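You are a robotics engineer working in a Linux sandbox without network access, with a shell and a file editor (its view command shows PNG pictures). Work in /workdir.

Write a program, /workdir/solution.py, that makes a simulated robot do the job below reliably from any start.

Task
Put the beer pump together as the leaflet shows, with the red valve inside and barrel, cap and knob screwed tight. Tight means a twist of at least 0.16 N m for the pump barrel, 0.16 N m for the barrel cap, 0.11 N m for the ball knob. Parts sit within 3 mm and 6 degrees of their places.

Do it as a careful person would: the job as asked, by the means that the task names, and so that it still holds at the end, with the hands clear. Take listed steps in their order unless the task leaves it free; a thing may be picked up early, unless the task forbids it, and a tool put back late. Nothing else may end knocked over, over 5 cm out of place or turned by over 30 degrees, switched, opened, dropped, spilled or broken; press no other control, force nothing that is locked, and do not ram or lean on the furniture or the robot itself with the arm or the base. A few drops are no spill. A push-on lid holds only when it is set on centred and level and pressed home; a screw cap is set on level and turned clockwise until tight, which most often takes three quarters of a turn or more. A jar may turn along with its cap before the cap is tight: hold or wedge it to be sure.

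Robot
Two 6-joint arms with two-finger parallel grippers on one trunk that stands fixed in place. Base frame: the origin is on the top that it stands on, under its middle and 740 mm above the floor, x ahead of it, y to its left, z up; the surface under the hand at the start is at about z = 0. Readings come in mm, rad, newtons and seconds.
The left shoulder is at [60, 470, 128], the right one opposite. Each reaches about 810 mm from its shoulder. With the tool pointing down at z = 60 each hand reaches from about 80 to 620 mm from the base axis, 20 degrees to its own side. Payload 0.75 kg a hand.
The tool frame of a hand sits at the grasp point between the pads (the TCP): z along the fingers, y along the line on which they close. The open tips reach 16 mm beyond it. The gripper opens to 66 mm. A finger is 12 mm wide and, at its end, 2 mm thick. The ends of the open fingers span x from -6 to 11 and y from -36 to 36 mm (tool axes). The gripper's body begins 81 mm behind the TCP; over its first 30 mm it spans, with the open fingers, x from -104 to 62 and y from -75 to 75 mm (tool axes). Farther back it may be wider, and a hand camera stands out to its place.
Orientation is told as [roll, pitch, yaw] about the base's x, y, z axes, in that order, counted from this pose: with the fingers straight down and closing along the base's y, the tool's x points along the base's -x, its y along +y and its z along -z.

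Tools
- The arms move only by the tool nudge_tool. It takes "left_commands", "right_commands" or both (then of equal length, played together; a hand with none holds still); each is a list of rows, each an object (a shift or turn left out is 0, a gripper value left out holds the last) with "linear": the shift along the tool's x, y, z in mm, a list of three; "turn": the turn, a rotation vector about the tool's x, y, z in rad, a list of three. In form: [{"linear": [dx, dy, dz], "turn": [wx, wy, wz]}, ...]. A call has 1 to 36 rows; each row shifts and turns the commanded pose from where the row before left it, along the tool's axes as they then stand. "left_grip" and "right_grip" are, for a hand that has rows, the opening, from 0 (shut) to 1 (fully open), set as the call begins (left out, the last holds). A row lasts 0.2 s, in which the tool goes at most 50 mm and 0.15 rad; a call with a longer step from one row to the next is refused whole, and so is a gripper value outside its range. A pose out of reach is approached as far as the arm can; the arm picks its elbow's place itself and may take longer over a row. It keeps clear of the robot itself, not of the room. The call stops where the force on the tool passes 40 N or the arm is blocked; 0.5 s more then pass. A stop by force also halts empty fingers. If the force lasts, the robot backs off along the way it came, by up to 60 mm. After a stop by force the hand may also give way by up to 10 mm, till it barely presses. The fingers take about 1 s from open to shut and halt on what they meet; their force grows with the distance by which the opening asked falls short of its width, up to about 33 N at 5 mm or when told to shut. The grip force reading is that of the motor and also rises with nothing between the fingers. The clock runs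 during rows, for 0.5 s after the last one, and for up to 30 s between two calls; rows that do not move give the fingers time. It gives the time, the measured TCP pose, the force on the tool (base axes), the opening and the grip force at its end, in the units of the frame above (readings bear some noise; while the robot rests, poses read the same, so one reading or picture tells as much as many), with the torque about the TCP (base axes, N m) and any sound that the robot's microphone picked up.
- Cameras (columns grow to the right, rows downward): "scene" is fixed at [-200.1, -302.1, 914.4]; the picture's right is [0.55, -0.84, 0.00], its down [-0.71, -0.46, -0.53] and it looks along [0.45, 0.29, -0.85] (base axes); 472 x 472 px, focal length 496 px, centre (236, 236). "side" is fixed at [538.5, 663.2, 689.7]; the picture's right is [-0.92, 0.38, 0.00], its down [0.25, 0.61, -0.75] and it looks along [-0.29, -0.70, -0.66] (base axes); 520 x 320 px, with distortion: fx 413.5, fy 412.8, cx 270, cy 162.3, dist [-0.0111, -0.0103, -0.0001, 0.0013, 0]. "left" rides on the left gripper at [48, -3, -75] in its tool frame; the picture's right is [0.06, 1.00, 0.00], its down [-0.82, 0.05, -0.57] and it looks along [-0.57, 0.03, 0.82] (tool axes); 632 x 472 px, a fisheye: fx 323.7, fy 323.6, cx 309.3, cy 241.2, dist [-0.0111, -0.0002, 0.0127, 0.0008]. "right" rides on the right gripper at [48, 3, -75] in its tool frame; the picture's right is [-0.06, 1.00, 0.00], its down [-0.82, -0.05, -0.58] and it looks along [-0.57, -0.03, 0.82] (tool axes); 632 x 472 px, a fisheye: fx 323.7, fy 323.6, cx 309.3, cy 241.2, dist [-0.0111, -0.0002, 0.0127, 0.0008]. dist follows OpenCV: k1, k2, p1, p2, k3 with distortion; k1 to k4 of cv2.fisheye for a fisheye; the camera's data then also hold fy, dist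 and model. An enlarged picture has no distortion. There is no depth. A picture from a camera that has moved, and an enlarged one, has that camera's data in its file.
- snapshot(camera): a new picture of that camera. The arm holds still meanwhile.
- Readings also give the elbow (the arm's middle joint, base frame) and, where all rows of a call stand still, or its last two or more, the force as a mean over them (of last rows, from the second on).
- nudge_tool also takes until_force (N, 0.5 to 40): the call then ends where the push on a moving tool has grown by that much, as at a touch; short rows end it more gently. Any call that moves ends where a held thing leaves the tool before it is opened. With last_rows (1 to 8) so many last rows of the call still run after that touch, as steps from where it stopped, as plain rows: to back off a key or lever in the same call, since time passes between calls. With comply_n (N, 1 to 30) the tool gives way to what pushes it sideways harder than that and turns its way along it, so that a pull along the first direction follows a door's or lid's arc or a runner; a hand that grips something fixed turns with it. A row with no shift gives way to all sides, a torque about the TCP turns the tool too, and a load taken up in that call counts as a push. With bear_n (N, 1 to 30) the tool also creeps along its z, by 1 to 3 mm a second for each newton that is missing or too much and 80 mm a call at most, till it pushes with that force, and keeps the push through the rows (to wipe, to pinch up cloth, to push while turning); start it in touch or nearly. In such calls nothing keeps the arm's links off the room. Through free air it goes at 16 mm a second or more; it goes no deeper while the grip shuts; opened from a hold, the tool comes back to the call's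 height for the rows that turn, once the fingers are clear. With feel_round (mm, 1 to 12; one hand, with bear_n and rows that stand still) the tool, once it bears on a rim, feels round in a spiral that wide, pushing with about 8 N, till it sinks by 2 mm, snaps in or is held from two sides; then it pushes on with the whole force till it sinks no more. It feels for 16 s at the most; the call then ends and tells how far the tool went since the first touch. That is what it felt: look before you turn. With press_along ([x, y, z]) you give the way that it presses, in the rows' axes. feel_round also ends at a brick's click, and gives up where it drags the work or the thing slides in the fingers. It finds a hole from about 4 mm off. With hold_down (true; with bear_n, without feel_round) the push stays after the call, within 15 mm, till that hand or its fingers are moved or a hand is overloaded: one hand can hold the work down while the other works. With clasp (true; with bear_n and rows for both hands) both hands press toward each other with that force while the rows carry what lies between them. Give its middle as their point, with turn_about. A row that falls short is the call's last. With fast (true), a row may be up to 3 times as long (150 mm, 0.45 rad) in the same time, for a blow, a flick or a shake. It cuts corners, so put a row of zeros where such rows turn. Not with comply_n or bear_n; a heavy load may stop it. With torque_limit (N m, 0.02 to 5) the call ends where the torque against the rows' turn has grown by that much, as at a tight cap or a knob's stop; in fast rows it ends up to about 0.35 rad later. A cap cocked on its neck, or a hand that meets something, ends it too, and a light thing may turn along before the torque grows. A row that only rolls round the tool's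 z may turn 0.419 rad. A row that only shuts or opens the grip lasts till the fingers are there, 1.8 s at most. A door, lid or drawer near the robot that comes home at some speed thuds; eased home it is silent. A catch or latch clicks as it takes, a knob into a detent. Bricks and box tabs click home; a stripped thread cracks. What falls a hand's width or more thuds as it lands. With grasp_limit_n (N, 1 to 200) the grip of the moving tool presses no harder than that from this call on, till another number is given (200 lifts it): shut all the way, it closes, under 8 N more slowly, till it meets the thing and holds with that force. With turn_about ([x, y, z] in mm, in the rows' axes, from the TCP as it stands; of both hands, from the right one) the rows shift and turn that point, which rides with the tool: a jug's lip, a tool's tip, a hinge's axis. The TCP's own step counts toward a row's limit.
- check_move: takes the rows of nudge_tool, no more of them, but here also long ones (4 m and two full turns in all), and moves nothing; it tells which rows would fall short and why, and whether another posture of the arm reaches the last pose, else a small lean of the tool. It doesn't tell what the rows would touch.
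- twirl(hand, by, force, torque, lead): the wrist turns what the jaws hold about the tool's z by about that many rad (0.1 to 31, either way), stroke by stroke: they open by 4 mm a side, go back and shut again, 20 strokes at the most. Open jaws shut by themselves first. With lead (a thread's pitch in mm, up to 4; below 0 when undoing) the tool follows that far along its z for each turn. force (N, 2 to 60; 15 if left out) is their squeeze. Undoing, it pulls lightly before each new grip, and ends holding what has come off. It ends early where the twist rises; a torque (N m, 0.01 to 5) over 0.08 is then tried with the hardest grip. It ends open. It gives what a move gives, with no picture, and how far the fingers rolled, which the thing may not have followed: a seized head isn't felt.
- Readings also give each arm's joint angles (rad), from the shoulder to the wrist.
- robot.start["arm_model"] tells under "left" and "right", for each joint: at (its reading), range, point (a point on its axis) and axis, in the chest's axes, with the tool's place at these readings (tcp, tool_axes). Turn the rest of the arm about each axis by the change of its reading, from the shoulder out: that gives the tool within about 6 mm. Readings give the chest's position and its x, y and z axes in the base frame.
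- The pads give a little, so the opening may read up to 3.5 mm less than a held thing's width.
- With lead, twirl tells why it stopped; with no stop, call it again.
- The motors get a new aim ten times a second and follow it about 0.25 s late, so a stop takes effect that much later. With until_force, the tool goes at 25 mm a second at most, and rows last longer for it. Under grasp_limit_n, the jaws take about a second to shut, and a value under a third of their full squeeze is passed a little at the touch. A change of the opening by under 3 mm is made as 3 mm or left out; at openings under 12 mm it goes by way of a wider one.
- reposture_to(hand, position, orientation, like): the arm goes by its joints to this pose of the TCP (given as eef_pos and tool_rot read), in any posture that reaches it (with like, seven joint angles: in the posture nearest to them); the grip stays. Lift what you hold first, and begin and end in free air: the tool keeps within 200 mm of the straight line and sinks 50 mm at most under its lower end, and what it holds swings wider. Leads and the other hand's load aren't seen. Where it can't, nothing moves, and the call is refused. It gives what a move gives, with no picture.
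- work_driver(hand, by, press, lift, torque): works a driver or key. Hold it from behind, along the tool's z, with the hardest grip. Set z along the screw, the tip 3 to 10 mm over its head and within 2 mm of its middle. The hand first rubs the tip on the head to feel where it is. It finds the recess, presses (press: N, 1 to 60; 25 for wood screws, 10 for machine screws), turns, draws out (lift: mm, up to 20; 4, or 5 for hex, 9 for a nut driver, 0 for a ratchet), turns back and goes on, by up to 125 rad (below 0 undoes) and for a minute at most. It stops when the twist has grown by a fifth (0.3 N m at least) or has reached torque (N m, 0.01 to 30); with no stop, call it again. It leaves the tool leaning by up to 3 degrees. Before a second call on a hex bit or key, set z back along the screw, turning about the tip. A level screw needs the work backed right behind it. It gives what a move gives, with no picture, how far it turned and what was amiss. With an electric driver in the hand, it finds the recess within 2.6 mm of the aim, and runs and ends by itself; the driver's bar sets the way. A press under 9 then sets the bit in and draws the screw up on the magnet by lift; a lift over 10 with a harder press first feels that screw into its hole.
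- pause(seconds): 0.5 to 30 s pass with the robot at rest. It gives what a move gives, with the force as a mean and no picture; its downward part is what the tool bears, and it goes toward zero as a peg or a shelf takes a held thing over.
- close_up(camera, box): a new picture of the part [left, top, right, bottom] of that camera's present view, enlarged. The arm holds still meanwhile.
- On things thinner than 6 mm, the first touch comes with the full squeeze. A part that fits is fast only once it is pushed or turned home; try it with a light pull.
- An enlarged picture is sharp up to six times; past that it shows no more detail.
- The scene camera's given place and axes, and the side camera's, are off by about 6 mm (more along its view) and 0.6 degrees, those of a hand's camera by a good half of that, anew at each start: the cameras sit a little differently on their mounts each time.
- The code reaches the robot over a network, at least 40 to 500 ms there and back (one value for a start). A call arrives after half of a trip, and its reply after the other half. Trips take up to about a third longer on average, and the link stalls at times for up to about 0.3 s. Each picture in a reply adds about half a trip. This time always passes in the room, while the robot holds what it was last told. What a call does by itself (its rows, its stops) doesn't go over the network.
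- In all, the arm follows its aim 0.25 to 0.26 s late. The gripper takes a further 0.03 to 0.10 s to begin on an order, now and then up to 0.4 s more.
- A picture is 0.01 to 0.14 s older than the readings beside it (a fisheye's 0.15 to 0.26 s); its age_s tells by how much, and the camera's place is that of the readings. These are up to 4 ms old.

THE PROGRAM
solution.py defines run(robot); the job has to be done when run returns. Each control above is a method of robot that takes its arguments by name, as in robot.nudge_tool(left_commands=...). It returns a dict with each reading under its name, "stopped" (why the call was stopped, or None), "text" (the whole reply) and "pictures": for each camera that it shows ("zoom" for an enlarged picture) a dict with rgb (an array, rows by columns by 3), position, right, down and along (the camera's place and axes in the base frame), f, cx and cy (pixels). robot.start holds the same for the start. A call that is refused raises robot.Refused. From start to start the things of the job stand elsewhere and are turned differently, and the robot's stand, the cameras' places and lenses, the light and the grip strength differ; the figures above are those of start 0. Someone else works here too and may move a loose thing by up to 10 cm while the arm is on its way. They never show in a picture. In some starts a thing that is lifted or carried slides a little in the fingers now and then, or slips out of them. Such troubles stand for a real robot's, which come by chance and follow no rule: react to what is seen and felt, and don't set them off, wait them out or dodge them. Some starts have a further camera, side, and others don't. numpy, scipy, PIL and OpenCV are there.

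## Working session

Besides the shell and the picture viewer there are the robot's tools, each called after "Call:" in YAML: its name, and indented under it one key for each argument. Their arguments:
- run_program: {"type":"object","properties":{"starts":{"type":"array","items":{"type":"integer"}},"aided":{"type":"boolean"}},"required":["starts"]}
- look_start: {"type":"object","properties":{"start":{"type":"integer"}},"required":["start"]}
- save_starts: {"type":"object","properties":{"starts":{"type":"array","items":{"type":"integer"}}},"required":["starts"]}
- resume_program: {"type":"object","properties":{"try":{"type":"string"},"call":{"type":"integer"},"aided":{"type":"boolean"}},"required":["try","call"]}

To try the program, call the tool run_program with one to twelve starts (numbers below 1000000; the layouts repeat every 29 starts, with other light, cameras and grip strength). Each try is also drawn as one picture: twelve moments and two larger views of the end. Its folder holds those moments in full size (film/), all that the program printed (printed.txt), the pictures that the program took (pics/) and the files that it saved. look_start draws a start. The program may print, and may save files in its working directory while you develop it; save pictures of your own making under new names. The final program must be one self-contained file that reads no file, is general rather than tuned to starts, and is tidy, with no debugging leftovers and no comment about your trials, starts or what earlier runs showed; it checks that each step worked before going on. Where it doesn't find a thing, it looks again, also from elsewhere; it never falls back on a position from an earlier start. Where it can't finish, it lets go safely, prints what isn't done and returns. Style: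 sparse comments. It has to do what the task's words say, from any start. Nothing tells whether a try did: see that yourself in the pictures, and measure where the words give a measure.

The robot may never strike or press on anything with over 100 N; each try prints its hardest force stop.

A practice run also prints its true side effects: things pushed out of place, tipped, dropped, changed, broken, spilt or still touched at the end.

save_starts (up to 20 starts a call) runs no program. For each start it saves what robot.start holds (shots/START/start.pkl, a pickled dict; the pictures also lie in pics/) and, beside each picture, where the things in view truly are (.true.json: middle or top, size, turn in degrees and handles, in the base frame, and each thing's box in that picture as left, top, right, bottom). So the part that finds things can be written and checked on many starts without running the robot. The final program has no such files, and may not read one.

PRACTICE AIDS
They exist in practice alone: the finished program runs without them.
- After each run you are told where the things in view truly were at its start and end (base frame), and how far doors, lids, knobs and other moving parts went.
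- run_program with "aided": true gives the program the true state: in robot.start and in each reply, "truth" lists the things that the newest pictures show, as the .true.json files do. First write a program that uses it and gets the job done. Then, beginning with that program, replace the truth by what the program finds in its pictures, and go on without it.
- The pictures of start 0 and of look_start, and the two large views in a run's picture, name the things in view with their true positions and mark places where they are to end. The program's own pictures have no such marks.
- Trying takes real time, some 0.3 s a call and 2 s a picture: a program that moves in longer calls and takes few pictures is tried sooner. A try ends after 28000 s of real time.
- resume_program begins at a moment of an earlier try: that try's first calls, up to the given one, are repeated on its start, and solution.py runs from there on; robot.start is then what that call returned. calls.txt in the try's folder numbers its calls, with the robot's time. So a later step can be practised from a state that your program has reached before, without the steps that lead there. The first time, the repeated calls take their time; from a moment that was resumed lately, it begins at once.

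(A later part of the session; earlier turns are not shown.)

```bash
cd /workdir && cat src/e_world.py src/f_senses.py
```

```text
# ---------------------------------------------------------------- the table and what is on it

# The leaflet is a tent of card: half its depth, half its width, and its height.
LEAFLET = vec(96.5, 210, 265)
TENT = LEAFLET * ((-1, -1, 0), (-1, 1, 0), (1, -1, 0), (1, 1, 0), (0, -1, 1), (0, 1, 1))


class World:
    def __init__(self, robot):
        self.robot, self.start = robot, robot.start
        self.resting = True
        self.rng = np.random.default_rng(1)
        self.arms = [Arm(self, hand) for hand in SIDE]
        self.calibration = Calibration(self.arms)
        self.parts = make_parts()
        self.body, self.block, self.valve, self.barrel, self.plunger, self.cap, self.knob = self.parts
        self.leaflet = None
        self.doubt = 45.0
        self.ceiling = 0.0
        self.reserved = np.zeros((0, 4))
        self.posts = [(vec(0, 0, 0), vec(0, 0, 45), 47), (vec(0, 0, 0), vec(-200, 0, 700), 32)]
        for hand in SIDE:
            under = shoulder(hand) * (1, 1, 0)
            self.posts += [(under, shoulder(hand), 62), (under - 101 * UP, under - 100 * UP, 150)]

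    def call(self, name, **arguments):
        try:
            reply = getattr(self.robot, name)(**arguments)
        except self.robot.Refused as refusal:
            raise Trouble("a call was refused: %s" % refusal)
        if "clock" in reply:
            for arm in self.arms:
                arm.update(reply)
            self.resting = name == "pause"
        return reply

    def rest(self):
        """Lets the arms come to a standstill, so that readings and pictures agree."""
        if not self.resting:
            self.call("pause", seconds=0.7)

    def other(self, arm):
        return self.arms[arm is self.arms[0]]

    def standing(self):
        held = [arm.held.part for arm in self.arms if arm.held]
        return [part for part in self.parts if part.pose and part not in held]

    def obstacles(self, skip=()):
        return np.concatenate([np.zeros((0, 4))] + [part.placed() for part in self.standing() if part not in skip])

    def robot_balls(self, arm):
        """What of the robot this arm's camera may see, beyond its own fingers."""
        other = self.other(arm)
        X, radii = other.balls(other.q, load=False)
        posts = [(*x, r) for a, b, r in self.posts for x in np.linspace(a, b, int(norm(b - a) / r) + 2)]
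        return np.r_[np.c_[X[0], radii + 3 + self.doubt / 2], posts]

    def leaflet_distance(self, X):
        if self.leaflet is None:
            return np.full(X.shape[:-1], 1e3)
        x, y, z = np.moveaxis(np.abs(self.leaflet.inv()(X)), -1, 0)
        beyond = np.stack([0.94 * (x - LEAFLET[0]) + 0.34 * z, y - LEAFLET[1], z - LEAFLET[2]], -1)
        return np.linalg.norm(np.maximum(beyond, 0), axis=-1) + np.minimum(beyond.max(-1), 0) - 8 - self.doubt

    def clearance(self, arm, X, radii, skip):
        """For each set of balls, its least distance from the room, the things and the other arm."""
        d = np.minimum.reduce([self.leaflet_distance(X), X[..., 2] - self.ceiling, 720 - np.abs(X[..., :2]).max(-1)])
        for a, b, r in self.posts:
            d[:, :-3] = np.minimum(d[:, :-3], segment_distance(X[:, :-3], a, b) - r)
        d[:, -3:] += self.ceiling
        B, other = np.r_[self.obstacles(skip), self.reserved], self.other(arm)
        if other not in skip:
            Y, r = other.balls(other.q)
            B = np.r_[B, np.c_[Y[0], r + 4 + self.doubt / 3]]
        B = B[np.all((B[:, :3] > X.min((0, 1)) - 130) & (B[:, :3] < X.max((0, 1)) + 130), 1)]
        if len(B):
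            d = np.minimum(d, (cdist(X.reshape(-1, 3), B[:, :3]) - B[:, 3]).min(1).reshape(d.shape))
        return (d - radii).min(1)

    def free_radius(self, spots, skip=()):
        """How much bare table there is round each spot."""
        X, B = spots * (1, 1, 0) + 15 * UP, self.obstacles(skip)
        gaps = [self.leaflet_distance(X) - 20] + [segment_distance(X, a, b) - r - 30 for a, b, r in self.posts]
        return np.min(gaps + list((cdist(X[:, :2], B[:, :2]) - B[:, 3]).T), 0)

    def park(self, arm):
        if norm((arm.pose.p - shoulder(arm.hand))[:2]) > 230 or arm.pose.p[2] < 260:
            arm.go(Pose([150, 350 * SIDE[arm.hand], 300], tool_axes(-0.9 * SIDE[arm.hand], 0.3)), grip=None if arm.held else OPENING)

    def lookouts(self, arm, targets, near, far, leans=(-0.45, 0.9), count=600, want=30.0):
        """Random clear postures from which the arm's camera has one of the targets in sight, beside the fingers."""
        rng, poses, mount, targets = self.rng, [], arm.mount, np.atleast_2d(targets)
        for target in targets[rng.integers(len(targets), size=count)]:
            R = tool_axes(rng.uniform(-np.pi, np.pi), rng.uniform(*leans)) @ about(0, rng.normal(0, 0.2))
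            sight = R @ mount.R @ unit(vec(rng.uniform(-0.25, 0.25), rng.uniform(-0.42, -0.22), 1))
            poses.append(Pose(target - sight * rng.uniform(near, far) - R @ mount.p, R))
        Q = arm.postures(poses)
        Q = Q[leeway(Q) > 0.12]
        return Q[arm.room(Q) > want] if len(Q) else Q


def spots(step):
    """A grid over the part of the table that the arms can work on."""
    x, y = np.meshgrid(np.arange(50, 580, step), np.arange(-420, 421, step))
    return np.c_[x.ravel(), y.ravel(), np.zeros(x.size)]


def tour(Q, start, count):
    """Some of these postures, as unlike as can be, in an order that is quick to visit."""
    picks = [np.argmin(np.abs(Q - start).max(1))]
    W = Q * (3, 2, 2, 1.5, 1.5, 0.6)
    while len(picks) < min(count, len(Q)):
        picks.append(np.argmax(cdist(W, W[picks]).min(1)))
    way = [picks.pop(0)]
    while picks:
        way.append(picks.pop(np.argmin(np.abs(Q[picks] - Q[way[-1]]).max(1))))
    return Q[way]


# ---------------------------------------------------------------- finding things

def colours(view):
    """Per pixel: the log of each colour against the table's, whether the table shows there, and its area (mm²)."""
    X = view.on_level(np.moveaxis(np.indices((view.h, view.w))[::-1], 0, -1), 10.0)
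    table = view.sees(X) & (X[..., 0] > -10) & (X[..., 0] < 640) & (np.abs(X[..., 1]) < 470)
    log = np.log(view.smooth + 3)
    wood = table & (view.smooth[..., 0] > 1.25 * view.smooth[..., 2])
    log -= np.median(log[wood if wood.sum() > 3000 else ...].reshape(-1, 3), 0)
    return np.moveaxis(log, 2, 0), table, np.square(X - view.at.p).sum(2) / view.f ** 2


def patches(view, marks):
    """For each mark, the middles of the patches of colour that could be it."""
    (r, g, b), table, area = colours(view)
    masks = {RED: r - g > 0.55, GREEN: g - r > 0.4, WHITE: (b - r > 0.25) & (g > -0.3),
             BLACK: ((g < -0.55) & (b - r > 0.1)) | (g < -1.3),
             SHADE: (g - cv2.GaussianBlur(g, (0, 0), 12) < -0.3) & (b - r < 0.15)}
    out = []
    for mark in marks:
        mask = cv2.morphologyEx(np.uint8(masks[mark.stuff] & table), cv2.MORPH_OPEN, np.ones((3, 3)))
        size = int(mark.gap / np.sqrt(np.median(area[table]) if table.any() else 1)) | 1
        count, labels, _, middles = cv2.connectedComponentsWithStats(cv2.dilate(mask, np.ones((size, size))))
        areas = np.bincount(labels.ravel(), (area * mask).ravel(), count)
        out.append([middles[k] for k in np.argsort(-areas) if k and mark.least < areas[k] < mark.most][:6])
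    return out


def identify(view, part, px, doubt):
    """The best fit among all the ways that the part can lie with its mark at this pixel."""
    tries = []
    for rest in part.rests:
        for yaw in ALL_ROUND if 1 < rest[0] < 2 or not part.seat else [0.0]:
            pose = part.resting(rest, np.zeros(2), yaw)
            mark = pose(part.mark.place)
            pose = pose.moved(view.on_level(px, mark[2]) - mark)
            tries.append((Sight(view, part.shape, pose).best_shift(part.mark.reach)[1], pose, rest))
    fits = []
    for rest in part.rests:
        for _, pose, _ in sorted((t for t in tries if t[2] is rest), key=lambda t: -t[0])[:3]:
            fits.append(fit(view, part.shape, pose, on_table(15, doubt), part.mark.reach, 4.0))
    return max(fits, key=lambda F: F.score * (1.05 if F.pose.z[2] > 0.9 else 1))


def on_table(slide, doubt=0.0):
    """How loosely a thing's pose is known if it stands on the table."""
    return vec(slide, slide, 0.6, 0.01, 0.01, 0.2) + doubt * vec(0.5, 0.5, 0.3, 0.002, 0.002, 0)


def find_leaflet(views):
    """The pose at which the leaflet covers the most of paper and the least of wood."""
    eyes, rays, votes = [], [], []
    for view in views:
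        px = np.moveaxis(np.mgrid[0:view.h:7, 0:view.w:7][::-1], 0, -1)
        r, g, b = colours(view)[0][:, ::7, ::7]
        X = view.on_level(px, 0.0)
        vote = np.where(b - r > 0.2, (g > -0.6) & (X[..., 0] < 730) & (np.abs(X[..., 1]) < 540), -1.0 * (b - r < 0.1))
        use = view.shows(px) & (vote != 0) & (X[..., 0] > 300)
        eyes.append(np.tile(view.at.p, (use.sum(), 1)))
        rays.append(view.ray(px[use]))
        votes.append(vote[use])
    eyes, rays, votes = map(np.concatenate, (eyes, rays, votes))
    faces = np.unique(ConvexHull(TENT).equations.round(6), axis=0)

    def score(place):
        R = about(2, place[2])
        return votes @ np.isfinite(entry(faces, (eyes - place * (1, 1, 0)) @ R, rays @ R))

    best = max((vec(x, y, 0) for x in range(440, 720, 55) for y in range(-300, 301, 75)), key=score)
    for step in vec(24, 32, 0.1) * 0.8 ** np.arange(14)[:, None]:
        best = max((best + step * (np.array(d) - 1) for d in np.ndindex(3, 3, 3)), key=score)
    return Pose(best * (1, 1, 0), about(2, best[2])) if score(best) > 40 else None


class Senses(World):
    def __init__(self, robot):
        super().__init__(robot)
        self.overviews = [arm.view_of(self.start["pictures"][arm.hand]) for arm in self.arms]
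        self.leaflet = find_leaflet(self.overviews)

    def review_leaflet(self):
        for view in self.overviews:
            view.at = view.arm.pose_at(view.q) @ view.arm.mount
        self.leaflet = find_leaflet(self.overviews) or self.leaflet

    def look_at_leaflet(self):
        """Each arm looks at the leaflet's end on its side."""
        self.ceiling = 190
        for arm in self.arms if self.leaflet else ():
            Q = self.lookouts(arm, self.leaflet(LEAFLET * (-1, 0.8 * SIDE[arm.hand], 0)), 330, 450, (-0.1, 0.6), want=50)
            if len(Q):
                self.park(self.other(arm))
                arm.go(tour(Q, arm.q, 1)[0])
                self.overviews.append(arm.snapshot())
                self.review_leaflet()
                self.scan(self.overviews[-1], self.parts)
        self.ceiling = 0

    def unexplained(self, view, skip=()):
        """The view without what is known to be in it."""
        tent = [self.leaflet(1.02 * TENT)] if self.leaflet else []
        return view.behind(self.obstacles(skip + (self.block,)) + (0, 0, 0, 2), tent)

    def spot(self, view, part, middles):
        """Tries the patches for the part, and checks the likeliest in a close-up. Gives that and its fit, or None."""
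        alike = [self.cap, self.knob] if part in (self.cap, self.knob) else [part]
        fits = [identify(view, part, px, self.doubt) for px in middles]
        for F in sorted((F for F in fits if F.share > 0.45 and F.shown > 0.6), key=lambda F: -F.share)[:2]:
            near = self.unexplained(view.arm.close_up(part.placed(F.pose), 14), (part,))
            px = near.project(F.pose(part.mark.place))
            F, seen = max(((identify(near, p, px, self.doubt), p) for p in alike), key=lambda f: f[0].share)
            print("spot", part.name, seen is part, "%.2f %.2f" % (F.share, F.shown), F.pose.p, F.pose.z)  #dbg
            if seen is part and F.share > 0.55 and F.shown > 0.7:
                part.pose = part.laid(F.pose)
                return near, F
        return None

    def scan(self, view, wanted):
        for part in wanted:
            if not part.pose:
                bare = self.unexplained(view)
                self.spot(bare, part, patches(bare, [part.mark])[0])

    def survey(self, wanted):
        """Looks over the table, from one place after another, till these things are found."""
        cells = spots(30) + 10 * UP
        cells = cells[self.free_radius(cells, self.parts) > -35]
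        looked = np.zeros(len(cells))
        for k in range(22):
            missing = [part for part in wanted if not part.pose]
            if not missing or (k > 9 and missing == [self.block]):
                break
            self.ceiling = 190 if any(part.length > 100 and not part.pose for part in self.parts) else 70
            worth = 0.3 ** looked * (1 + sum(8 * np.exp(-np.square((cells - part.last_seen)[:, :2] / 110).sum(1))
                                             for part in missing if part.last_seen is not None))
            targets, options = cells[self.rng.choice(len(cells), 200, p=worth / worth.sum())], []
            for arm, lens in zip(self.arms, self.lenses):
                for q in self.lookouts(arm, targets, 220, 400, (-0.35, 0.45), 500):
                    lens.at = arm.pose_at(q) @ arm.mount
                    options.append((worth @ well_seen(lens, cells) * (1 - 0.06 * np.abs(q - arm.q).max()), arm, q))
            for _, arm, q in sorted(options, key=lambda o: -o[0])[:4]:
                if arm.route(q):
                    self.park(self.other(arm))
                    arm.go(q, grip=OPENING)
                    view = arm.snapshot()
                    self.scan(view, missing)
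                    looked += well_seen(view, cells)
                    break
        self.ceiling = 0
        for part in wanted:
            if not part.pose and part is not self.block:
                raise Trouble("the %s can't be found" % part.name)

    @cached_property
    def lenses(self):
        return [View(self.start["pictures"][arm.hand], arm.mount).behind((), arm.fingers(OPENING)) for arm in self.arms]

    def sight_body(self, arm):
        """Adds the arm's present sight of the pump body to the calibration."""
        body, known = self.body, self.calibration.count(arm)
        spare = 12 if known >= 5 else 30
        if known:
            view = self.unexplained(arm.close_up(body.placed(), spare), (body,))
            F = fit(view, body.shape, body.pose, on_table(10, 45), spare, 4.0)
        if not known or F.share < 0.5:
            bare = self.unexplained(arm.snapshot(), (body,))
            before, found = body.pose, self.spot(bare, body, patches(bare, [body.mark])[0])
            if not found:
                return
            view, F = found
            if norm(body.pose.p - before.p) > (spare if known else 120):
                self.calibration.new_stand(body.pose)
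        if F.shown > 0.6:
            self.calibration.add(view, F)
        if known < 4:
            self.calibration.solve()
        body.pose = self.calibration.body

    def calibrate(self, count, ceiling):
        """Looks at the pump body from many sides, to learn where the hands and their cameras truly are."""
        self.calibration.new_stand(self.body.pose)
        for arm in self.arms:
            self.park(self.other(arm))
            self.ceiling, goal = ceiling, self.calibration.count(arm) + count
            for _ in range(3):
                Q = self.lookouts(arm, self.body.pose.at(50), ceiling + 100, ceiling + 230, count=2000)
                for q in tour(Q, arm.q, goal - self.calibration.count(arm)) if len(Q) else ():
                    if arm.route(q):
                        arm.go(q, grip=OPENING)
                        self.sight_body(arm)
                if self.calibration.count(arm) >= goal - 1:
                    break
            else:
                self.ceiling = 0
                raise Trouble("the %s camera doesn't make out the pump body" % arm.hand)
            misses = self.calibration.solve()
            print("cal", arm.hand, misses.round(0), self.calibration.body.p)  #dbg
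            self.body.pose = self.calibration.body
        self.ceiling = self.doubt = 0

    def inspect(self, arm, part):
        """Measures a thing on the table from close by."""
        view = self.unexplained(arm.close_up(part.placed(), 12), (part,))
        F = fit(view, part.shape, part.pose, on_table(5), 9)
        print("inspect", part.name, "%.2f %.2f" % (F.share, F.shown), offset(F.pose, part.pose)[:3])  #dbg
        if F.share < 0.45:
            part.lose()
            self.scan(arm.snapshot(), [part])
            self.survey([part])
            return False
        before, part.pose = part.pose, part.laid(F.pose)
        return norm(part.middle() - part.middle(before)) < 7 and angle(part.pose.z, before.z) < 0.15

    def inspect_held(self, arm, view=None):
        """Measures how the load sits in the fingers now."""
        grip, part = arm.held, arm.held.part
        view = copy.copy(view or arm.close_up(part.placed(arm.pose @ grip.pose), 12))
        view.at, down = arm.mount, -arm.pose.R[2] * (1, 0, 1)
        tilt = 0.003 if part is self.knob else 0.08
        fits = [fit(view, part.shape, grip.pose.moved(d * down), [3, 0.5, 3, 0.01, tilt, 0.02], 3) for d in (0, 4, 8, 13, -5)]
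        F = max(fits, key=lambda F: F.share)
        print("held", part.name, ["%.2f" % F.share for F in fits], F.pose.p - grip.pose.p, F.pose.z - grip.pose.z)  #dbg
        if F.share > 0.45:
            grip.pose = F.pose


def well_seen(view, cells):
    """The cells that lie near enough, steeply enough below the camera, and with room round them in the picture."""
    to = cells - view.at.p
    whole = view.sees(cells[:, None] + vec((22, 0, 0), (-22, 0, 0), (0, 22, 0), (0, -22, 0))).all(1)
    return whole & (np.linalg.norm(to, axis=1) < 470) & (unit(to)[:, 2] < -0.65)
```

```bash
cd /workdir && cat src/g_handling.py exp/aid.py ov.py
```

```text
# ---------------------------------------------------------------- picking up and setting down

class Grip:
    """A part's pose in the tool frame. With no slant the fingers come down along its axis."""

    def __init__(self, part, hold, slant=0.0, frame=Pose()):
        self.part, self.slant = part, slant
        self.height, self.width, depth = hold
        R = about(1, slant) @ DOWNWARD
        self.pose = Pose(vec(0, 0, depth) - self.height * R[:, 2], R) @ frame.inv()
        self.opening = min(self.width + 22, OPENING)
        balls = part.placed(self.pose)
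        between = np.abs(balls[:, 0]) < balls[:, 3] + 14
        self.back = float(np.clip(np.max(balls[between, 3] - balls[between, 2], initial=0) + 28, 45, 85))
        palm = hand_balls(self.width)[10:]
        self.possible = (cdist(balls[:, :3], palm[:, :3]) - balls[:, 3:] - palm[:, 3]).min() > 4

    def backed(self, tool, share=1.0):
        return tool.moved(-share * self.back * tool.z)


# One way to apply a grip: how good it is, the tool's pose, and the part's.
Take = namedtuple("Take", "score arm grip tool face")


def best_of(takes):
    return max(filter(None, takes), key=lambda take: take.score, default=None)


def centred(pose, height):
    """A held part's pose once the closing pads have centred it and squared it up."""
    R = swing(pose.z, pose.z * (1, 0, 1)) @ pose.R
    return Pose(pose.at(height) * (1, 0, 1) - height * R[:, 2], R)


def matched(tool, held, goal):
    """The tool pose nearest to `tool` that gives what it holds the goal's place and axis."""
    R = swing(tool.R @ held.z, goal.z) @ tool.R
    return Pose(goal.p - R @ held.p, R)


class Handling(Senses):
    def faces(self, part, pose):
        """The poses that are all the same to a grip on the part."""
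        if part is self.body:
            return spun(pose, (0, np.pi))
        return spun(pose, [a + b for a in (0, np.pi) for b in (0, 0.15, -0.15)] if lying(pose) else ALL_ROUND)

    def take(self, arm, grip, faces, skip=(), lift=25.0):
        """The best way to apply this grip to any of the faces; None if all are blocked."""
        held = grip.pose.inv()
        tools = [face @ held for face in faces]
        keep = [i for i, tool in enumerate(tools) if tool.z[2] < 0.05 and tool([(-4, 0, 16), (8.5, 0, 16)])[:, 2].min() > 1.2]
        if not keep or not grip.possible:
            return None
        stages = (lambda t: t, lambda t: grip.backed(t, 0.5), grip.backed, lambda t: t.moved(lift * UP))
        Q = np.stack([arm.postures([stage(tools[i]) for i in keep]) for stage in stages], 1)
        free = leeway(Q).min(1)
        ok = (free > 0.06) & (np.nan_to_num(np.abs(Q - Q[:, :1]).max((1, 2))) < 0.8)
        if not ok.any():
            return None
        keep, Q, free = np.array(keep)[ok], Q[ok], free[ok]
        skip = (grip.part, self.other(arm)) + skip
        room = arm.room(Q.reshape(-1, 6), skip, width=grip.opening, load=False, slim=5.5).reshape(-1, 4)
        score = (np.minimum(room[:, 0], 14) + np.minimum(room[:, 1:].min(1), 25)) / 39 + 2 * np.minimum(free, 0.3)
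        score -= [abs(tools[i].R[2, 1]) + 0.3 * (1 + tools[i].z[2]) for i in keep] + 0.02 * np.abs(Q[:, 0] - arm.q).max(1)
        k = np.argmax(np.where(room.min(1) > 5, score, -9))
        return Take(score[k], arm, grip, tools[keep[k]], faces[keep[k]]) if room[k].min() > 5 else None

    def close_on(self, arm, grip, tool):
        """Goes in from the backed pose and shuts the fingers. Tells whether they met what they should."""
        arm.line(grip.backed(tool, 0.6))
        arm.line(tool.moved(UP - 3 * tool.z), 12)
        arm.settle(tool, 0.8)
        arm.grip(0)
        print("close", arm.hand, grip.part.name, "width %.1f" % arm.width, tool.inv()(arm.pose.p))  #dbg
        if -6.5 < arm.width - grip.width < 2.5:
            return True
        self.let_go(arm, grip)
        return False

    def let_go(self, arm, grip):
        arm.held = arm.steadies = None
        arm.grip(grip.opening)
        for share in (1, 0.6, 0.3):
            if arm.straight(arm.pose, grip.backed(arm.pose, share)):
                arm.line(grip.backed(arm.pose, share), 14)
                break

    def grasp(self, arm, grip, face):
        if self.close_on(arm, grip, face @ grip.pose.inv()):
            grip.pose = centred(arm.pose.inv() @ (grip.part.pose if grip.part is self.body else face), grip.height)
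            arm.held = grip
        return bool(arm.held)

    def pick(self, take):
        """Tells whether the part is now held; if not, it has at least been looked at anew."""
        _, arm, grip, tool, face = take
        part = grip.part
        self.park(self.other(arm))
        arm.go(grip.backed(tool), grip=grip.opening)
        if not self.inspect(arm, part):
            return False
        if part is self.body:
            face = max(self.faces(part, part.pose), key=lambda f: f.R[:, 0] @ face.R[:, 0])
        else:
            face = Pose(part.pose.p, swing(face.z, part.pose.z) @ face.R)
        if not self.grasp(arm, grip, face):
            part.lose()
            return False
        arm.line(arm.pose.moved(25 * UP), 10)
        arm.check_hold()
        return True

    def place(self, arm, faces):
        grip, part = arm.held, arm.held.part
        take = self.take(arm, grip, faces)
        if not take:
            raise Trouble("there is no room to set the %s down" % part.name)
        arm.go(take.tool.moved(25 * UP))
        self.inspect_held(arm)
        tool = matched(take.tool, grip.pose, take.face)
        arm.line(tool.moved(4 * UP), 10)
        arm.settle(tool.moved(3 * UP), 1.5)
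        arm.line(tool.moved(-0.8 * UP), 3, learn=False)
        self.rest()
        arm.check_hold()
        print("place", part.name, (arm.pose @ grip.pose).p - take.face.p)  #dbg
        part.pose = part.laid(arm.pose @ grip.pose)
        self.let_go(arm, grip)

    def bare_spots(self, part, rest):
        """Where the part would fit in that rest, and how good each place is."""
        X = spots(30)
        spare = self.free_radius(X, (part,)) - 30 - (part.length / 2 if 1 < rest[0] < 2 else part.radius)
        worth = np.minimum(spare, 30) / 60 - np.linalg.norm(X - part.middle(), axis=1) / 1000
        return X[spare > 0], worth[spare > 0]

    def all_ways(self, part, rest, spot):
        spins = (0, np.pi) if 1 < rest[0] < 2 else (0,)
        return [face for yaw in ALL_ROUND for face in spun(part.resting(rest, spot, yaw), spins)]

    def plan_shift(self, part, rest, merit):
        """How to take the part and where to set it down in that rest, so that merit(pose) is good."""
        now, faces, takes = part.rest_of(part.pose)[0], self.faces(part, part.pose), []
        for slant in np.arange(-23, 24) * 0.12:
            if max(abs(abs(slant) - now), abs(abs(slant) - rest[0])) < 1.35:
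                for hold in part.holds:
                    grip = Grip(part, hold, slant)
                    takes += filter(None, (self.take(arm, grip, faces) for arm in self.arms))
        takes = [(take.score - 0.004 * abs(take.grip.height - 0.55 * part.length), take) for take in takes]
        takes = sorted(takes, key=lambda t: -t[0])[:30]
        places = [(worth + merit(part.resting(rest, spot, 0)), spot) for spot, worth in zip(*self.bare_spots(part, rest)) if takes]
        plans, tried = [], 0
        for worth, spot in sorted(places, key=lambda p: -p[0])[:60]:
            if worth < -3 or tried >= 5:
                break
            faces = self.all_ways(part, rest, spot)
            for score, take in takes:
                put = self.take(take.arm, take.grip, faces)
                plans += [(worth + score + put.score, take, faces)] if put else []
            tried += bool(plans)
        return max(plans, key=lambda plan: plan[0])[1:] if plans else None

    def put_down(self, arm):
        """Sets the load down, any way up that it can rest."""
        part = arm.held.part
        part.pose = arm.pose @ arm.held.pose
        for rest in part.rests:
            X, worth = self.bare_spots(part, rest)
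            for spot in X[np.argsort(-worth)[:40]]:
                faces = self.all_ways(part, rest, spot)
                if self.take(arm, arm.held, faces):
                    return self.place(arm, faces)
        raise Trouble("there is no room to set the %s down" % part.name)

import pickle, time, os
np.set_printoptions(precision=2, suppress=True, linewidth=200)
N = dict(calls=0, pics=0, view=None, fits=[])
_print = print
def print(*a, **k):
    _print(*a, **k)
    with open("trace.txt", "a") as f: _print("   >>", *a, file=f)
def flush_view():
    v = N["view"]
    if v is None: return
    im = (255 * (v.rgb[..., ::-1] / 255.) ** .8).astype(np.uint8).copy(); best = {}
    for view, shape, F in N["fits"]:
        k = id(shape.rings)
        if k not in best or F.score > best[k][2].score: best[k] = (view, shape, F)
    txt = "%d c%d %s" % (N["pics"], N["at"], v.arm.hand[0])
    for view, shape, F in best.values():
        if F.share > 0.2:
            s = Sight(view, shape, F.pose)
            for p, k, ok in zip(s.px, s.known, s.seen):
                if ok: cv2.circle(im, tuple(int(x) for x in np.round(p * 16)), 16, ((0, 255, 255) if k else (255, 80, 0)) if F.share > .5 else (0, 0, 255), -1, cv2.LINE_AA, 4)
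        txt += " %.2f" % F.share
    cv2.putText(im, txt, (5, 22), 0, 0.7, (0, 0, 0), 4); cv2.putText(im, txt, (5, 22), 0, 0.7, (255, 255, 255), 2)
    cv2.imwrite("ov%03d.jpg" % N["pics"], im)
    d = dict(pic=N["pic"], hand=v.arm.hand, q=v.q, at=(v.at.p, v.at.R), front=v.front.astype(np.float32), errors=N["errors"], width=N["width"],
             fits=[(pp(view.at), len(shape.rings), shape.floor, pp(F.pose), F.share) for view, shape, F in best.values()])
    pickle.dump(d, open("rec%03d.pkl" % N["pics"], "wb"))
    N["view"], N["fits"] = None, []
_view_of, _fit, _call = Arm.view_of, fit, World.call
def view_of(self, pic):
    flush_view(); v = _view_of(self, pic)
    N.update(view=v, pic=pic, pics=N["pics"] + 1, at=N["calls"], errors=self.errors.copy(), width=self.width)
    return v
def fit(view, shape, *a, **k):
    F = _fit(view, shape, *a, **k)
    if N["view"] is not None and view.rgb is N["view"].rgb: N["fits"].append((view, shape, F))
    return F
def call(self, name, **k):
    r = _call(self, name, **k); N["calls"] += 1
    h = [a for a in self.arms if a.hand + "_commands" in k or k.get("camera") == a.hand]
    self.active = h or getattr(self, "active", [])
    o = {x: (len(y) if x.endswith("commands") else (round(y, 3) if isinstance(y, float) else y)) for x, y in k.items()}
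    t = "%d %s %s t=%s" % (N["calls"], name[:5], " ".join("%s=%s" % (x.replace("_commands", ""), y) for x, y in o.items()), r.get("clock"))
    if "clock" in r:
        for a in self.active:
            t += " | %s p %s z %s F %s tw %.2f q6 %.2f w %.1f" % (a.hand[0], np.round(a.pose.p, 1), np.round(a.pose.z[:2] * 57.3, 1), np.round(r.get(a.hand + "_mean force", r[a.hand + "_ft_force"]), 1), a.twist, a.q[5], a.width)
        if r["stopped"]:
            t += " STOP " + str(r["stopped"])
            if "torque" not in r["stopped"]: _print("  STOP", N["calls"], r["stopped"][:90])
        snd = [l for l in r["text"].split("\n") if "sound" in l.lower() or "heard" in l.lower()]
        if snd: print("  SOUND", N["calls"], snd)
    else: t += " pic %d" % (N["pics"] + 1)
    self.last = r
    with open("trace.txt", "a") as f: f.write(t + "\n")
    return r
Arm.view_of, World.call = view_of, call
def pp(p): return None if p is None else (p.p, p.R)
def up(p): return None if p is None else Pose(*p)
def save(w, tag):
    w.call("pause", seconds=0.5)
    S = dict(n=N["calls"], start=dict(w.start), parts=[pp(p.pose) for p in w.parts], leaflet=pp(w.leaflet), todo=len(w.todo), top=w.top.hand, stand=pp(w.stand), is_on=w.is_on,
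             stands=w.calibration.stands, sights=[(s[0].hand, s[1], s[2], pp(s[3]), s[4]) for s in w.calibration.sights],
             arms=[dict(errors=a.errors, slack=a.slack, aim=pp(a.aim), **{n: g and (w.parts.index(g.part), g.height, g.width, g.slant, pp(g.pose)) for n, g in (("held", a.held), ("steadies", a.steadies))}) for a in w.arms])
    pickle.dump(S, open("ck_%s.pkl" % tag, "wb")); print("== ck", tag, "call", N["calls"], "pics", N["pics"], "cpu %.0f" % time.process_time())
def load(robot, f):
    S = pickle.load(open(f, "rb")); now = robot.start
    class R:
        start = S["start"]; Refused = robot.Refused
        def __getattr__(s, n): return getattr(robot, n)
    w = _Job(R()); N["calls"] = S["n"]; w.doubt = 0; w.overviews = []
    while len(w.todo) > S["todo"]: w.body.take_on(w.todo.pop(0))
    for p, x in zip(w.parts, S["parts"]): p.pose = up(x)
    w.leaflet, w.stand, w.is_on = up(S["leaflet"]), up(S["stand"]), S["is_on"]
    A = {a.hand: a for a in w.arms}; w.top = A[S["top"]]; w.helper = w.other(w.top)
    w.calibration.stands = S["stands"]; w.calibration.sights = [(A[s[0]], s[1], s[2], up(s[3]), s[4]) for s in S["sights"]]
    for a, d in zip(w.arms, S["arms"]):
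        a.update(now); a.errors, a.slack, a.aim = d["errors"], d["slack"], up(d["aim"])
        for n in ("held", "steadies"):
            if d[n]:
                i, h, wd, sl, ps = d[n]; g = Grip(w.parts[i], (h, wd, 0), sl); g.pose = up(ps); setattr(a, n, g)
    return w
_Job = Job
def hook(name, tag):
    f = getattr(_Job, name)
    def g(self, *a):
        save(self, tag(self, *a)); return f(self, *a)
    setattr(_Job, name, g)
hook("mount", lambda w, p: p.name.split()[1])
hook("screw", lambda w, p: p.name.split()[1] + "_on")
def stand_body(self, f=_Job.stand_body):
    print("found", [(p.name.split()[1], p.pose and p.middle().round().tolist()) for p in self.parts], self.leaflet and (self.leaflet.p[:2], round(np.degrees(bearing(self.leaflet.R[:, 0])) - 90)))
    save(self, "stand"); f(self)
_Job.stand_body = stand_body
_run = run
def run(robot):
    try: _run(robot)
    finally: flush_view(); print("END calls", N["calls"], "pics", N["pics"], "cpu %.0f" % time.process_time())
exec(open('/workdir/dev.py').read())
d=sorted(glob.glob('/workdir/runs/'+sys.argv[1]+'*'))[0]
idx=eval('np.r_['+sys.argv[2]+']'); sc=float(sys.argv[3]) if len(sys.argv)>3 else .5
ims=[cv2.imread(f'{d}/ov{i:03d}.jpg') for i in idx if os.path.exists(f'{d}/ov{i:03d}.jpg')]
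sheet(ims,min(len(ims),int(1900/(632*sc))),scale=sc)
```

```bash
cd /workdir && cat src/h_pump.py
```

```text
# ---------------------------------------------------------------- putting the pump together

# How far the wrist rolls either way, and the places tried when a part doesn't go in (mm).
STROKE = 2.8
NEARBY = [vec(0, 0, 0)] * 2 + [1.6 * heading(a) for a in (0, 2.1, 4.2)]


class Job(Handling):
    def __init__(self, robot):
        super().__init__(robot)
        self.top, self.helper = self.arms
        self.todo = self.parts[2:]
        self.stand, self.is_on = None, False

    def seat_of(self, part):
        return self.body.pose.moved(part.seat.height * UP)

    def get_ready(self):
        for view in self.overviews[:2]:
            self.scan(view, [self.body])
        self.survey([self.body])
        if self.doubt:
            self.calibrate(5, 190)
            self.review_leaflet()
            self.look_at_leaflet()
        self.survey(self.parts[:2] + self.todo)

    # ---- where to work

    def sweep(self, part, pose):
        """Balls that cover the upper hand while it screws the part onto a pump body at that pose."""
        grip, seat = Grip(part, part.holds[0]), pose.moved((part.seat.height + 3) * UP)
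        Q = self.top.postures([face @ grip.pose.inv() for face in spun(seat, ALL_ROUND[::2])])
        X, radii = self.top.balls(Q[np.isfinite(Q).all(1)], width=grip.opening, load=False)
        return np.c_[X.reshape(-1, 3), np.tile(radii, len(X))]

    def steadying(self, part, pose, skip=()):
        """How the helper holds the pump against the twist on this part: by the rod, the barrel or a wing."""
        body, take = self.body, None
        self.reserved = self.sweep(part, pose)
        if part is not self.barrel:
            hold, slants = ((234, 8, 4), (1.3, 1.4, 1.5)) if part is self.knob else ((135, 38, 2), (1.0, 1.15, 1.3, 1.45))
            take = best_of(self.take(self.helper, Grip(body, hold, s * slant), spun(pose, ALL_ROUND), skip, 0)
                           for slant in slants for s in (1, -1))
        if not take and part is not self.knob:
            wings = [Grip(body, (0, 16, 0), -s * slant, Pose([0, s * 54, 35], about(2, np.pi / 2)))
                     for slant in (0.8, 0.9, 1.0, 1.1, 1.2) for s in (1, -1)]
            take = best_of(self.take(self.helper, grip, [pose], skip, 0) for grip in wings)
        self.reserved = self.reserved[:0]
        return take

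    def suits(self, pose):
        """How well both hands can work on a pump that stands there; None if they can't."""
        turn = bearing(pose.p - shoulder(self.top.hand))
        Q = self.top.postures([Pose(pose.p + z * UP, tool_axes(turn)) for z in (100, 190, 290, 350)])
        if leeway(Q).min() < 0.08:
            return None
        Q = np.concatenate([Q + (0, 0, 0, 0, 0, a) for a in np.linspace(-STROKE, STROKE, 9)])
        if self.top.room(Q[np.arange(len(Q)) % 4 > 0], (self.body, self.helper), load=False).min() < 15:
            return None
        holds = [self.steadying(part, pose, tuple(self.todo[:k + 1])) for k, part in enumerate(self.todo) if part.seat.pitch]
        return np.mean([hold.score for hold in holds]) if all(holds) else None

    def plan_stand(self):
        """Which hand works from above, and where the pump body is to stand for that."""
        body, X, plans = self.body, spots(20), []
        free, others = self.free_radius(X, (body,)), self.obstacles((body,))
        for self.top, self.helper in (self.arms, self.arms[::-1]):
            take = self.take_body()
            worth = np.minimum(free - 85, 25) / 40 - np.linalg.norm(X - (230, 140 * SIDE[self.top.hand], 0), axis=1) / 150
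            worth += 0.6 * any(self.direct(part) for part in self.todo if part is self.plunger)
            poses = [Pose(X[k], about(2, yaw) @ body.pose.R) for k in np.argsort(-worth)[:40] if take and free[k] > 62
                     for yaw in (0, 0.4, -0.4)]
            found = []
            for pose in poses:
                balls = body.placed(pose)
                clear = np.all(cdist(balls[:, :3], others[:, :3]) - balls[:, 3:] - others[:, 3] > 15)
                score = clear and self.take(self.top, take.grip, [pose @ body.pose.inv() @ take.face]) and self.suits(pose)
                if score:
                    found.append((score + worth[np.argmin(cdist([pose.p], X))] + 0.3 * take.score, take, pose))
                if len(found) > 5:
                    break
            plans += found
        return max(plans, key=lambda plan: plan[0])[1:] if plans else None

    def take_body(self):
        for slant in (0, 0.2, 0.4, 0.8, 1.1):
            grips = [Grip(self.body, self.body.holds[0], s * slant) for s in (1, -1)]
            take = best_of(self.take(self.top, grip, self.faces(self.body, self.body.pose)) for grip in grips)
            if take:
                return take
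        return None

    def stand_body(self):
        for _ in range(5):
            self.survey([self.body] + self.todo)
            plan = self.plan_stand()
            if not plan:
                self.move_aside(vec(230, 140 * np.sign(self.body.pose.p[1] + 0.1), 0))
                continue
            take, pose = plan
            self.top, self.helper = take.arm, self.other(take.arm)
            print("stand", self.top.hand, pose.p, bearing(pose.R[:, 0]), take.grip.slant)  #dbg
            if self.pick(take):
                self.place(self.top, [pose])
                self.calibrate(4, 60)
                self.stand = self.body.pose
                return
        raise Trouble("the pump body can't be stood where both hands reach it")

    def move_aside(self, place, keep=None):
        """Moves the loose part that lies nearest to a place away from it."""
        for part in sorted((p for p in self.todo if p is not keep), key=lambda p: norm((p.middle() - place)[:2])):
            plan = self.plan_shift(part, part.rest_of(part.pose), lambda pose: min(norm((pose.p - place)[:2]) - 200, 0) / 20)
            if plan:
                return self.shift(*plan)
        raise Trouble("nothing can be moved out of the way")

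    # ---- getting a part into the upper hand

    def direct(self, part, pose=None):
        """The take from which the part can go straight onto the pump."""
        return self.take(self.top, Grip(part, part.holds[0]), self.faces(part, pose or part.pose))

    def shift(self, take, faces):
        print("shift", take.grip.part.name, take.arm.hand, "slant %.2f" % take.grip.slant, take.grip.height, faces[0].p, faces[0].z[2])  #dbg
        if self.pick(take):
            self.place(take.arm, faces)

    def plan_fetch(self, part):
        """A shift that stands the part up for the upper hand, or else lays it where that is easier."""
        def ready(pose):
            take = self.direct(part, pose)
            return take.score if take else -9

        return (self.plan_shift(part, part.rests[0], ready)
                or self.plan_shift(part, part.rests[1], lambda pose: -norm((pose.p - (300, 0, 0))[:2]) / 150))

    def fetch(self, part):
        for _ in range(8):
            self.survey([self.body] + self.todo)
            take = self.direct(part)
            plan = not take and self.plan_fetch(part)
            if plan:
                self.shift(*plan)
            elif not take:
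                self.move_aside(part.middle(), part)
            elif self.pick(take):
                return
        raise Trouble("the %s can't be picked up" % part.name)

    # ---- setting it on

    def over(self, part):
        """The tool pose that seats the held part, with the wrist wound back if it is to be screwed."""
        arm, seat = self.top, part.seat
        tools = [face @ arm.held.pose.inv() for face in spun(self.seat_of(part), ALL_ROUND)]
        Q = np.stack([arm.postures([tool.moved(h * UP) for tool in tools]) for h in (0, seat.entry / 2, seat.entry + 18)], 1)
        free = leeway(Q).min(1)
        ok = np.nonzero(free > 0.055)[0]
        if not len(ok):
            raise Trouble("the %s arm can't reach over the pump" % arm.hand)
        room = arm.room(Q[ok].reshape(-1, 6), (self.body,), load=False).reshape(len(ok), -1).min(1)
        roll = np.abs(Q[ok, 0, 5] - (STROKE * SIDE[arm.hand] if seat.pitch else arm.q[5]))
        return tools[ok[np.argmax(np.minimum(room, 25) / 25 + np.minimum(free[ok], 0.2) - 0.1 * roll)]]

    def line_up(self, part):
        """Measures the held part and the top of the pump in one picture. Tells whether the pump is there."""
        arm, body = self.top, self.body
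        load, floor = part.placed(arm.pose @ arm.held.pose), max(part.seat.height + part.seat.hidden - 60, 0)
        view = arm.close_up(np.r_[load, body.placed()[body.balls[:, 2] > floor - 10]], 6)
        self.inspect_held(arm, view)
        view = view.behind(part.placed(arm.pose @ arm.held.pose))
        F = fit(view, body.shape.above(floor), body.pose, (4, 4, 0.8, 0.002, 0.002, 0.05), 6)
        print("line up", "%.2f %.2f" % (F.share, F.shown), offset(F.pose, body.pose)[:3])  #dbg
        if F.share > 0.45:
            body.pose = body.laid(F.pose)
        return F.share > 0.45 or F.shown < 0.1

    def rise(self, part):
        """How far the held part is above its seat."""
        self.rest()
        return (self.top.pose @ self.top.held.pose).p[2] - part.seat.height

    def lower(self, part, tool):
        """Lowers the part in stages. Tells whether it went all the way, without being held up."""
        arm, seat = self.top, part.seat
        stages = [h for h in (seat.entry - 7, seat.start + 9) if seat.start + 8 < h < seat.entry]
        for height in stages + [seat.start - 4]:
            arm.line(tool.moved(height * UP), 4, learn=False, until_force=14.0)
            rise = self.rise(part)
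            print("  lower", height, "%.1f" % rise, tool.inv()(arm.pose.p)[:2])  #dbg
            if rise > max(height, seat.start) + 3:
                return False
        return True

    def set_on(self, part):
        arm, seat = self.top, part.seat
        self.park(self.helper)
        arm.go(self.over(part).moved((seat.entry + 18) * UP))
        for miss in NEARBY:
            if not self.line_up(part):
                raise Trouble("the pump isn't where it stood")
            if part is self.knob and not self.helper.steadies:
                self.steady(part)
            tool = matched(arm.pose, arm.held.pose, self.seat_of(part).moved(miss))
            arm.line(tool.moved((seat.entry + 6) * UP), 8)
            arm.settle(tool.moved((seat.entry + 5) * UP), 0.5, arm.held.pose.p)
            arm.check_hold()
            self.is_on = self.lower(part, tool)
            if self.is_on:
                return
            self.lift_off(part)
        raise Trouble("the %s doesn't go on" % part.name)

    # ---- screwing it tight

    def steady(self, part):
        take = self.steadying(part, self.body.pose)
        if take:
            self.helper.go(take.grip.backed(take.tool), grip=take.grip.opening)
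            if self.close_on(self.helper, take.grip, take.tool):
                self.helper.steadies = take.grip

    def regrip(self, part):
        arm, grip = self.top, self.top.held
        arm.press(0)
        height = self.rise(part) + part.seat.height
        arm.grip(grip.opening)
        arm.roll(-STROKE - arm.rolled, 0.4)
        grip.pose = Grip(part, part.holds[0]).pose
        arm.settle(matched(arm.pose, grip.pose, self.body.pose.moved(height * UP)), 0.6)
        grip.pose = Pose(arm.pose.inv()(self.body.pose.at(height)) * (0, 0, 1), grip.pose.R)
        arm.grip(0)
        arm.check_hold()

    def screw(self, part):
        """Turns the part stroke by stroke till the twist says that it is tight."""
        arm, seat = self.top, part.seat
        if not self.helper.steadies:
            self.steady(part)
        due, turned = 2 * np.pi * seat.start / seat.pitch, 0.0
        while turned < 1.3 * due + 14:
            if arm.rolled > STROKE - 0.5:
                self.regrip(part)
            arm.press(seat.push * (1.3 if turned > due + 6 else 1))
            before = arm.rolled
            stopped = arm.roll(STROKE - before, 0.15 if turned < 0.6 * due else 0.07, torque_limit=seat.twist)
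            turned += arm.rolled - before
            print("  stroke %.1f rise %.1f twist %.2f" % (turned, self.rise(part), arm.twist), stopped, (arm.pose.p - self.body.pose.p)[:2])  #dbg
            if stopped and self.tighten(part):
                if self.rise(part) > 2.5 and turned < 0.6 * due:
                    arm.roll(-min(arm.rolled + STROKE, 1.5), 0.1)
                    continue
                return arm.press(0)
        raise Trouble("the %s doesn't get tight" % part.name)

    def tighten(self, part):
        """Twists on in small steps. Tells whether the part resists as a tight one does."""
        arm, seat, twists = self.top, part.seat, []
        if arm.rolled > STROKE - 0.2:
            self.regrip(part)
        arm.press(seat.push)
        while len(twists) < 10 and max(twists, default=0) < 1.9 * seat.twist:
            arm.roll(0.025, 0.025)
            twists.append(arm.twist)
        print("  tighten", np.round(twists, 2))  #dbg
        return twists[-1] > 1.9 * seat.twist or np.mean(twists[-4:]) > 1.3 * seat.twist

    # ---- checking

    def release(self):
        for arm in self.top, self.helper:
            if arm.held or arm.steadies:
                self.let_go(arm, arm.held or arm.steadies)

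    def measure(self, part):
        """From the side: how far above its seat the part sits on the pump. None if it isn't there."""
        seat = self.seat_of(part)
        balls = part.placed(seat)
        balls = balls[balls[:, 2] > part.seat.height + part.seat.hidden]
        part.pose, shape = seat, part.shape.above(part.seat.hidden - 0.5)
        self.park(self.top)
        Q = self.lookouts(self.helper, balls[:, :3].mean(0), 140, 220, (0.2, 1.2), 1500)
        for q in [q for q in tour(Q, self.helper.q, 5) if self.helper.route(q)][:3] if len(Q) else ():
            self.helper.go(q)
            view = self.helper.close_up(balls, 12)
            F = max((fit(view, shape, seat.moved(h * UP), (1.5, 1.5, 4, 0.02, 0.02, 0.01), 3) for h in (0, 5, 10)), key=lambda F: F.share)
            print("measure", part.name, "%.2f %.2f" % (F.share, F.shown), F.pose.p - seat.p, F.pose.z[:2])  #dbg
            if F.share > 0.5 and F.shown > 0.4:
                part.pose = seat.moved((F.pose.p - seat.p) * UP)
                return F.pose.p[2] - seat.p[2]
        part.lose()
        return None

    def take_again(self, part):
        """Grips a part that is on the pump already; takes it off if it hasn't gone on as far as it should."""
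        arm = self.top
        self.park(self.helper)
        take = self.take(arm, Grip(part, part.holds[0]), self.faces(part, part.pose), (self.body,))
        if take:
            arm.go(take.grip.backed(take.tool), grip=take.grip.opening)
        if not take or not self.grasp(arm, take.grip, take.face):
            raise Trouble("the %s can't be gripped on the pump" % part.name)
        if self.rise(part) > part.seat.start + 2.8:
            self.lift_off(part)

    def lift_off(self, part):
        self.is_on = False
        self.top.line(self.top.pose.moved(max(part.seat.entry + 18 - self.rise(part), 0) * UP), 8, learn=False)
        self.top.check_hold()

    def mount(self, part):
        if not self.is_on:
            self.fetch(part)
        elif part.seat.pitch or part.pose.p[2] > part.seat.height + 2.8:
            self.take_again(part)
        if not self.is_on:
            self.set_on(part)
        if part.seat.pitch:
            self.screw(part)
        part.pose = self.seat_of(part)
        self.release()
        rise = self.measure(part)
        if rise is None or rise > 2.8:
            raise Trouble("the %s doesn't sit in its place" % part.name)
        self.body.take_on(part)
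        self.todo.remove(part)
        part.pose, self.is_on = None, False
        print("The %s is in place." % part.name)

    # ---- the whole job

    def stand_clear(self):
        """Lets go of everything without dropping it, and draws both hands back."""
        self.ceiling, self.reserved = 0, self.reserved[:0]
        if self.is_on and self.top.held:
            self.top.press(0)
            self.top.held.part.pose = self.top.pose @ self.top.held.pose
            self.release()
        for arm in self.arms:
            if arm.steadies:
                self.let_go(arm, arm.steadies)
        for arm in self.arms:
            if arm.held:
                self.put_down(arm)
        for arm in sorted(self.arms, key=lambda arm: -arm.pose.p[2]):
            self.park(arm)

    def take_stock(self):
        """After trouble: finds the pump again, and whether the part in hand has stayed on it."""
        if not self.stand or not self.todo:
            return
        part, suspect = self.todo[0], self.is_on
        if self.is_on:
            part.lose()
        self.survey([self.body])
        self.calibrate(2, 60)
        if suspect or (not part.pose and norm((part.last_seen - self.body.pose.p)[:2]) < 60):
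            self.is_on = self.measure(part) is not None

    def work(self):
        self.take_stock()
        self.get_ready()
        moved = not self.stand or np.abs(offset(self.body.pose, self.stand) / (20, 20, 20, 1, 1, 0.3)).max() > 1
        if not self.is_on and moved and not (self.stand and self.suits(self.body.pose)):
            self.stand_body()
        while self.todo:
            self.mount(self.todo[0])


def run(robot):
    job, troubles = Job(robot), []
    while job.todo and troubles.count(len(job.todo)) < 4:
        for step in job.work, job.stand_clear:
            try:
                step()
            except Exception as trouble:
                __import__("traceback").print_exc(limit=-1 if isinstance(trouble, Trouble) else None)  #dbg
                print("Trouble: %s." % trouble)
                troubles += [len(job.todo)] * (step == job.work)
    for part in job.todo:
        print("Not done: the %s isn't fitted." % part.name)
```

Call:
run_program:
  starts: [0]

```text
start 0: the program ran to its end; ended at 1817 s after 951 calls; force stops 0; side effects: none; picture: runs/031_start0/film.png
truly, at the start (base frame, mm): check valve middle [416.0, 99.0, 12.0], turned 15.0 degrees; pump plunger middle [447.0, 149.0, 88.0], turned 139.0 degrees; pump barrel middle [433.0, -95.0, 21.0], turned -46.0 degrees; barrel cap middle [92.0, -149.0, 12.0], turned -48.0 degrees; ball knob middle [155.0, 29.0, 17.0], turned -99.0 degrees; beer pump body middle [293.0, 50.0, 42.0], turned -90.0 degrees; drying block middle [315.0, 295.0, 9.0], turned -90.0 degrees; leaflet middle [634.0, 70.0, 133.0], turned -94.0 degrees
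truly, at the end (base frame, mm): check valve middle [212.0, 140.0, 83.0], turned 38.0 degrees; pump plunger middle [211.0, 140.0, 182.0], turned 115.0 degrees; pump barrel middle [212.0, 140.0, 137.0], turned 58.0 degrees; barrel cap middle [518.0, -595.0, 12.0], turned 80.0 degrees; ball knob middle [155.0, 29.0, 17.0], turned -99.0 degrees; drying block middle [315.0, 295.0, 9.0], turned -90.0 degrees; beer pump body middle [196.0, 133.0, 42.0], turned -65.0 degrees
[ 585.05 -408.59   11.62] [-0.11  0.97  0.21]
spot barrel cap False 0.35 1.00 [ 576.32 -371.85   11.58] [ 0.28 -0.94  0.21]
spot barrel cap False 0.36 1.00 [ 578.28 -372.41   11.65] [ 0.4  -0.89  0.21]
spot barrel cap False 0.32 1.00 [ 578.5  -373.5    11.57] [ 0.29 -0.93  0.21]
spot barrel cap False 0.43 0.49 [   9.22 -140.63   11.6 ] [-0.98 -0.02  0.21]
spot barrel cap True 0.28 1.00 [ 595.48 -392.54   23.97] [-0.67  0.74 -0.  ]
Traceback (most recent call last):
  File "solution.py", line 1262, in survey
    raise Trouble("the %s can't be found" % part.name)
<run_path>.Trouble: the barrel cap can't be found
Trouble: the barrel cap can't be found.
Traceback (most recent call last):
  File "solution.py", line 1518, in put_down
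    raise Trouble("there is no room to set the %s down" % part.name)
<run_path>.Trouble: there is no room to set the barrel cap down
Trouble: there is no room to set the barrel cap down.
cal left [3. 4. 3. 4. 1. 5. 2. 2. 3. 2. 2. 2. 3. 3. 4. 1. 2. 1. 2. 3. 3. 2. 2. 3. 1. 3. 1. 2. 4. 1. 6. 6. 8. 6. 6. 4. 7. 7. 4. 4.] [209.91 140.79   0.  ]
cal right [3. 5. 3. 4. 1. 5. 2. 3. 4. 3. 2. 2. 3. 3. 5. 2. 3. 1. 2. 3. 3. 2. 2. 3. 1. 3. 1. 2. 5. 1. 6. 6. 8. 5. 6. 4. 7. 6. 4. 4. 3. 7.] [210.16 140.62   0.  ]
== ck cap call 866 pics 154 cpu 319
shift barrel cap right slant -0.24 9 [350.  30.   0.] 1.0
inspect barrel cap 0.00 0.35 [0. 0. 0.]
spot barrel cap True 0.40 0.63 [415.18 406.75  24.14] [-0.97  0.24  0.  ]
spot barrel cap False 0.52 0.66 [ 359.85 -401.57   11.6 ] [-0.96 -0.21  0.21]
spot barrel cap False 0.41 1.00 [ 577.62 -372.38   11.61] [ 0.24 -0.95  0.21]
spot barrel cap True 0.17 0.39 [ 48.36 -21.77  24.01] [-0.98  0.19 -0.  ]
spot barrel cap False 0.37 1.00 [ 575.62 -373.1    11.6 ] [ 0.25 -0.94  0.21]
spot barrel cap False 0.38 1.00 [ 581.32 -405.72   11.61] [0.35 0.91 0.21]
spot barrel cap True 0.40 0.72 [ 602.77 -417.86    0.02] [ 0. -0.  1.]
Traceback (most recent call last):
  File "solution.py", line 1262, in survey
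    raise Trouble("the %s can't be found" % part.name)
<run_path>.Trouble: the barrel cap can't be found
Trouble: the barrel cap can't be found.
Traceback (most recent call last):
  File "solution.py", line 1518, in put_down
    raise Trouble("there is no room to set the %s down" % part.name)
<run_path>.Trouble: there is no room to set the barrel cap down
Trouble: there is no room to set the barrel cap down.
Not done: the barrel cap isn't fitted.
Not done: the ball knob isn't fitted.
END calls 951 pics 185 cpu 385
```

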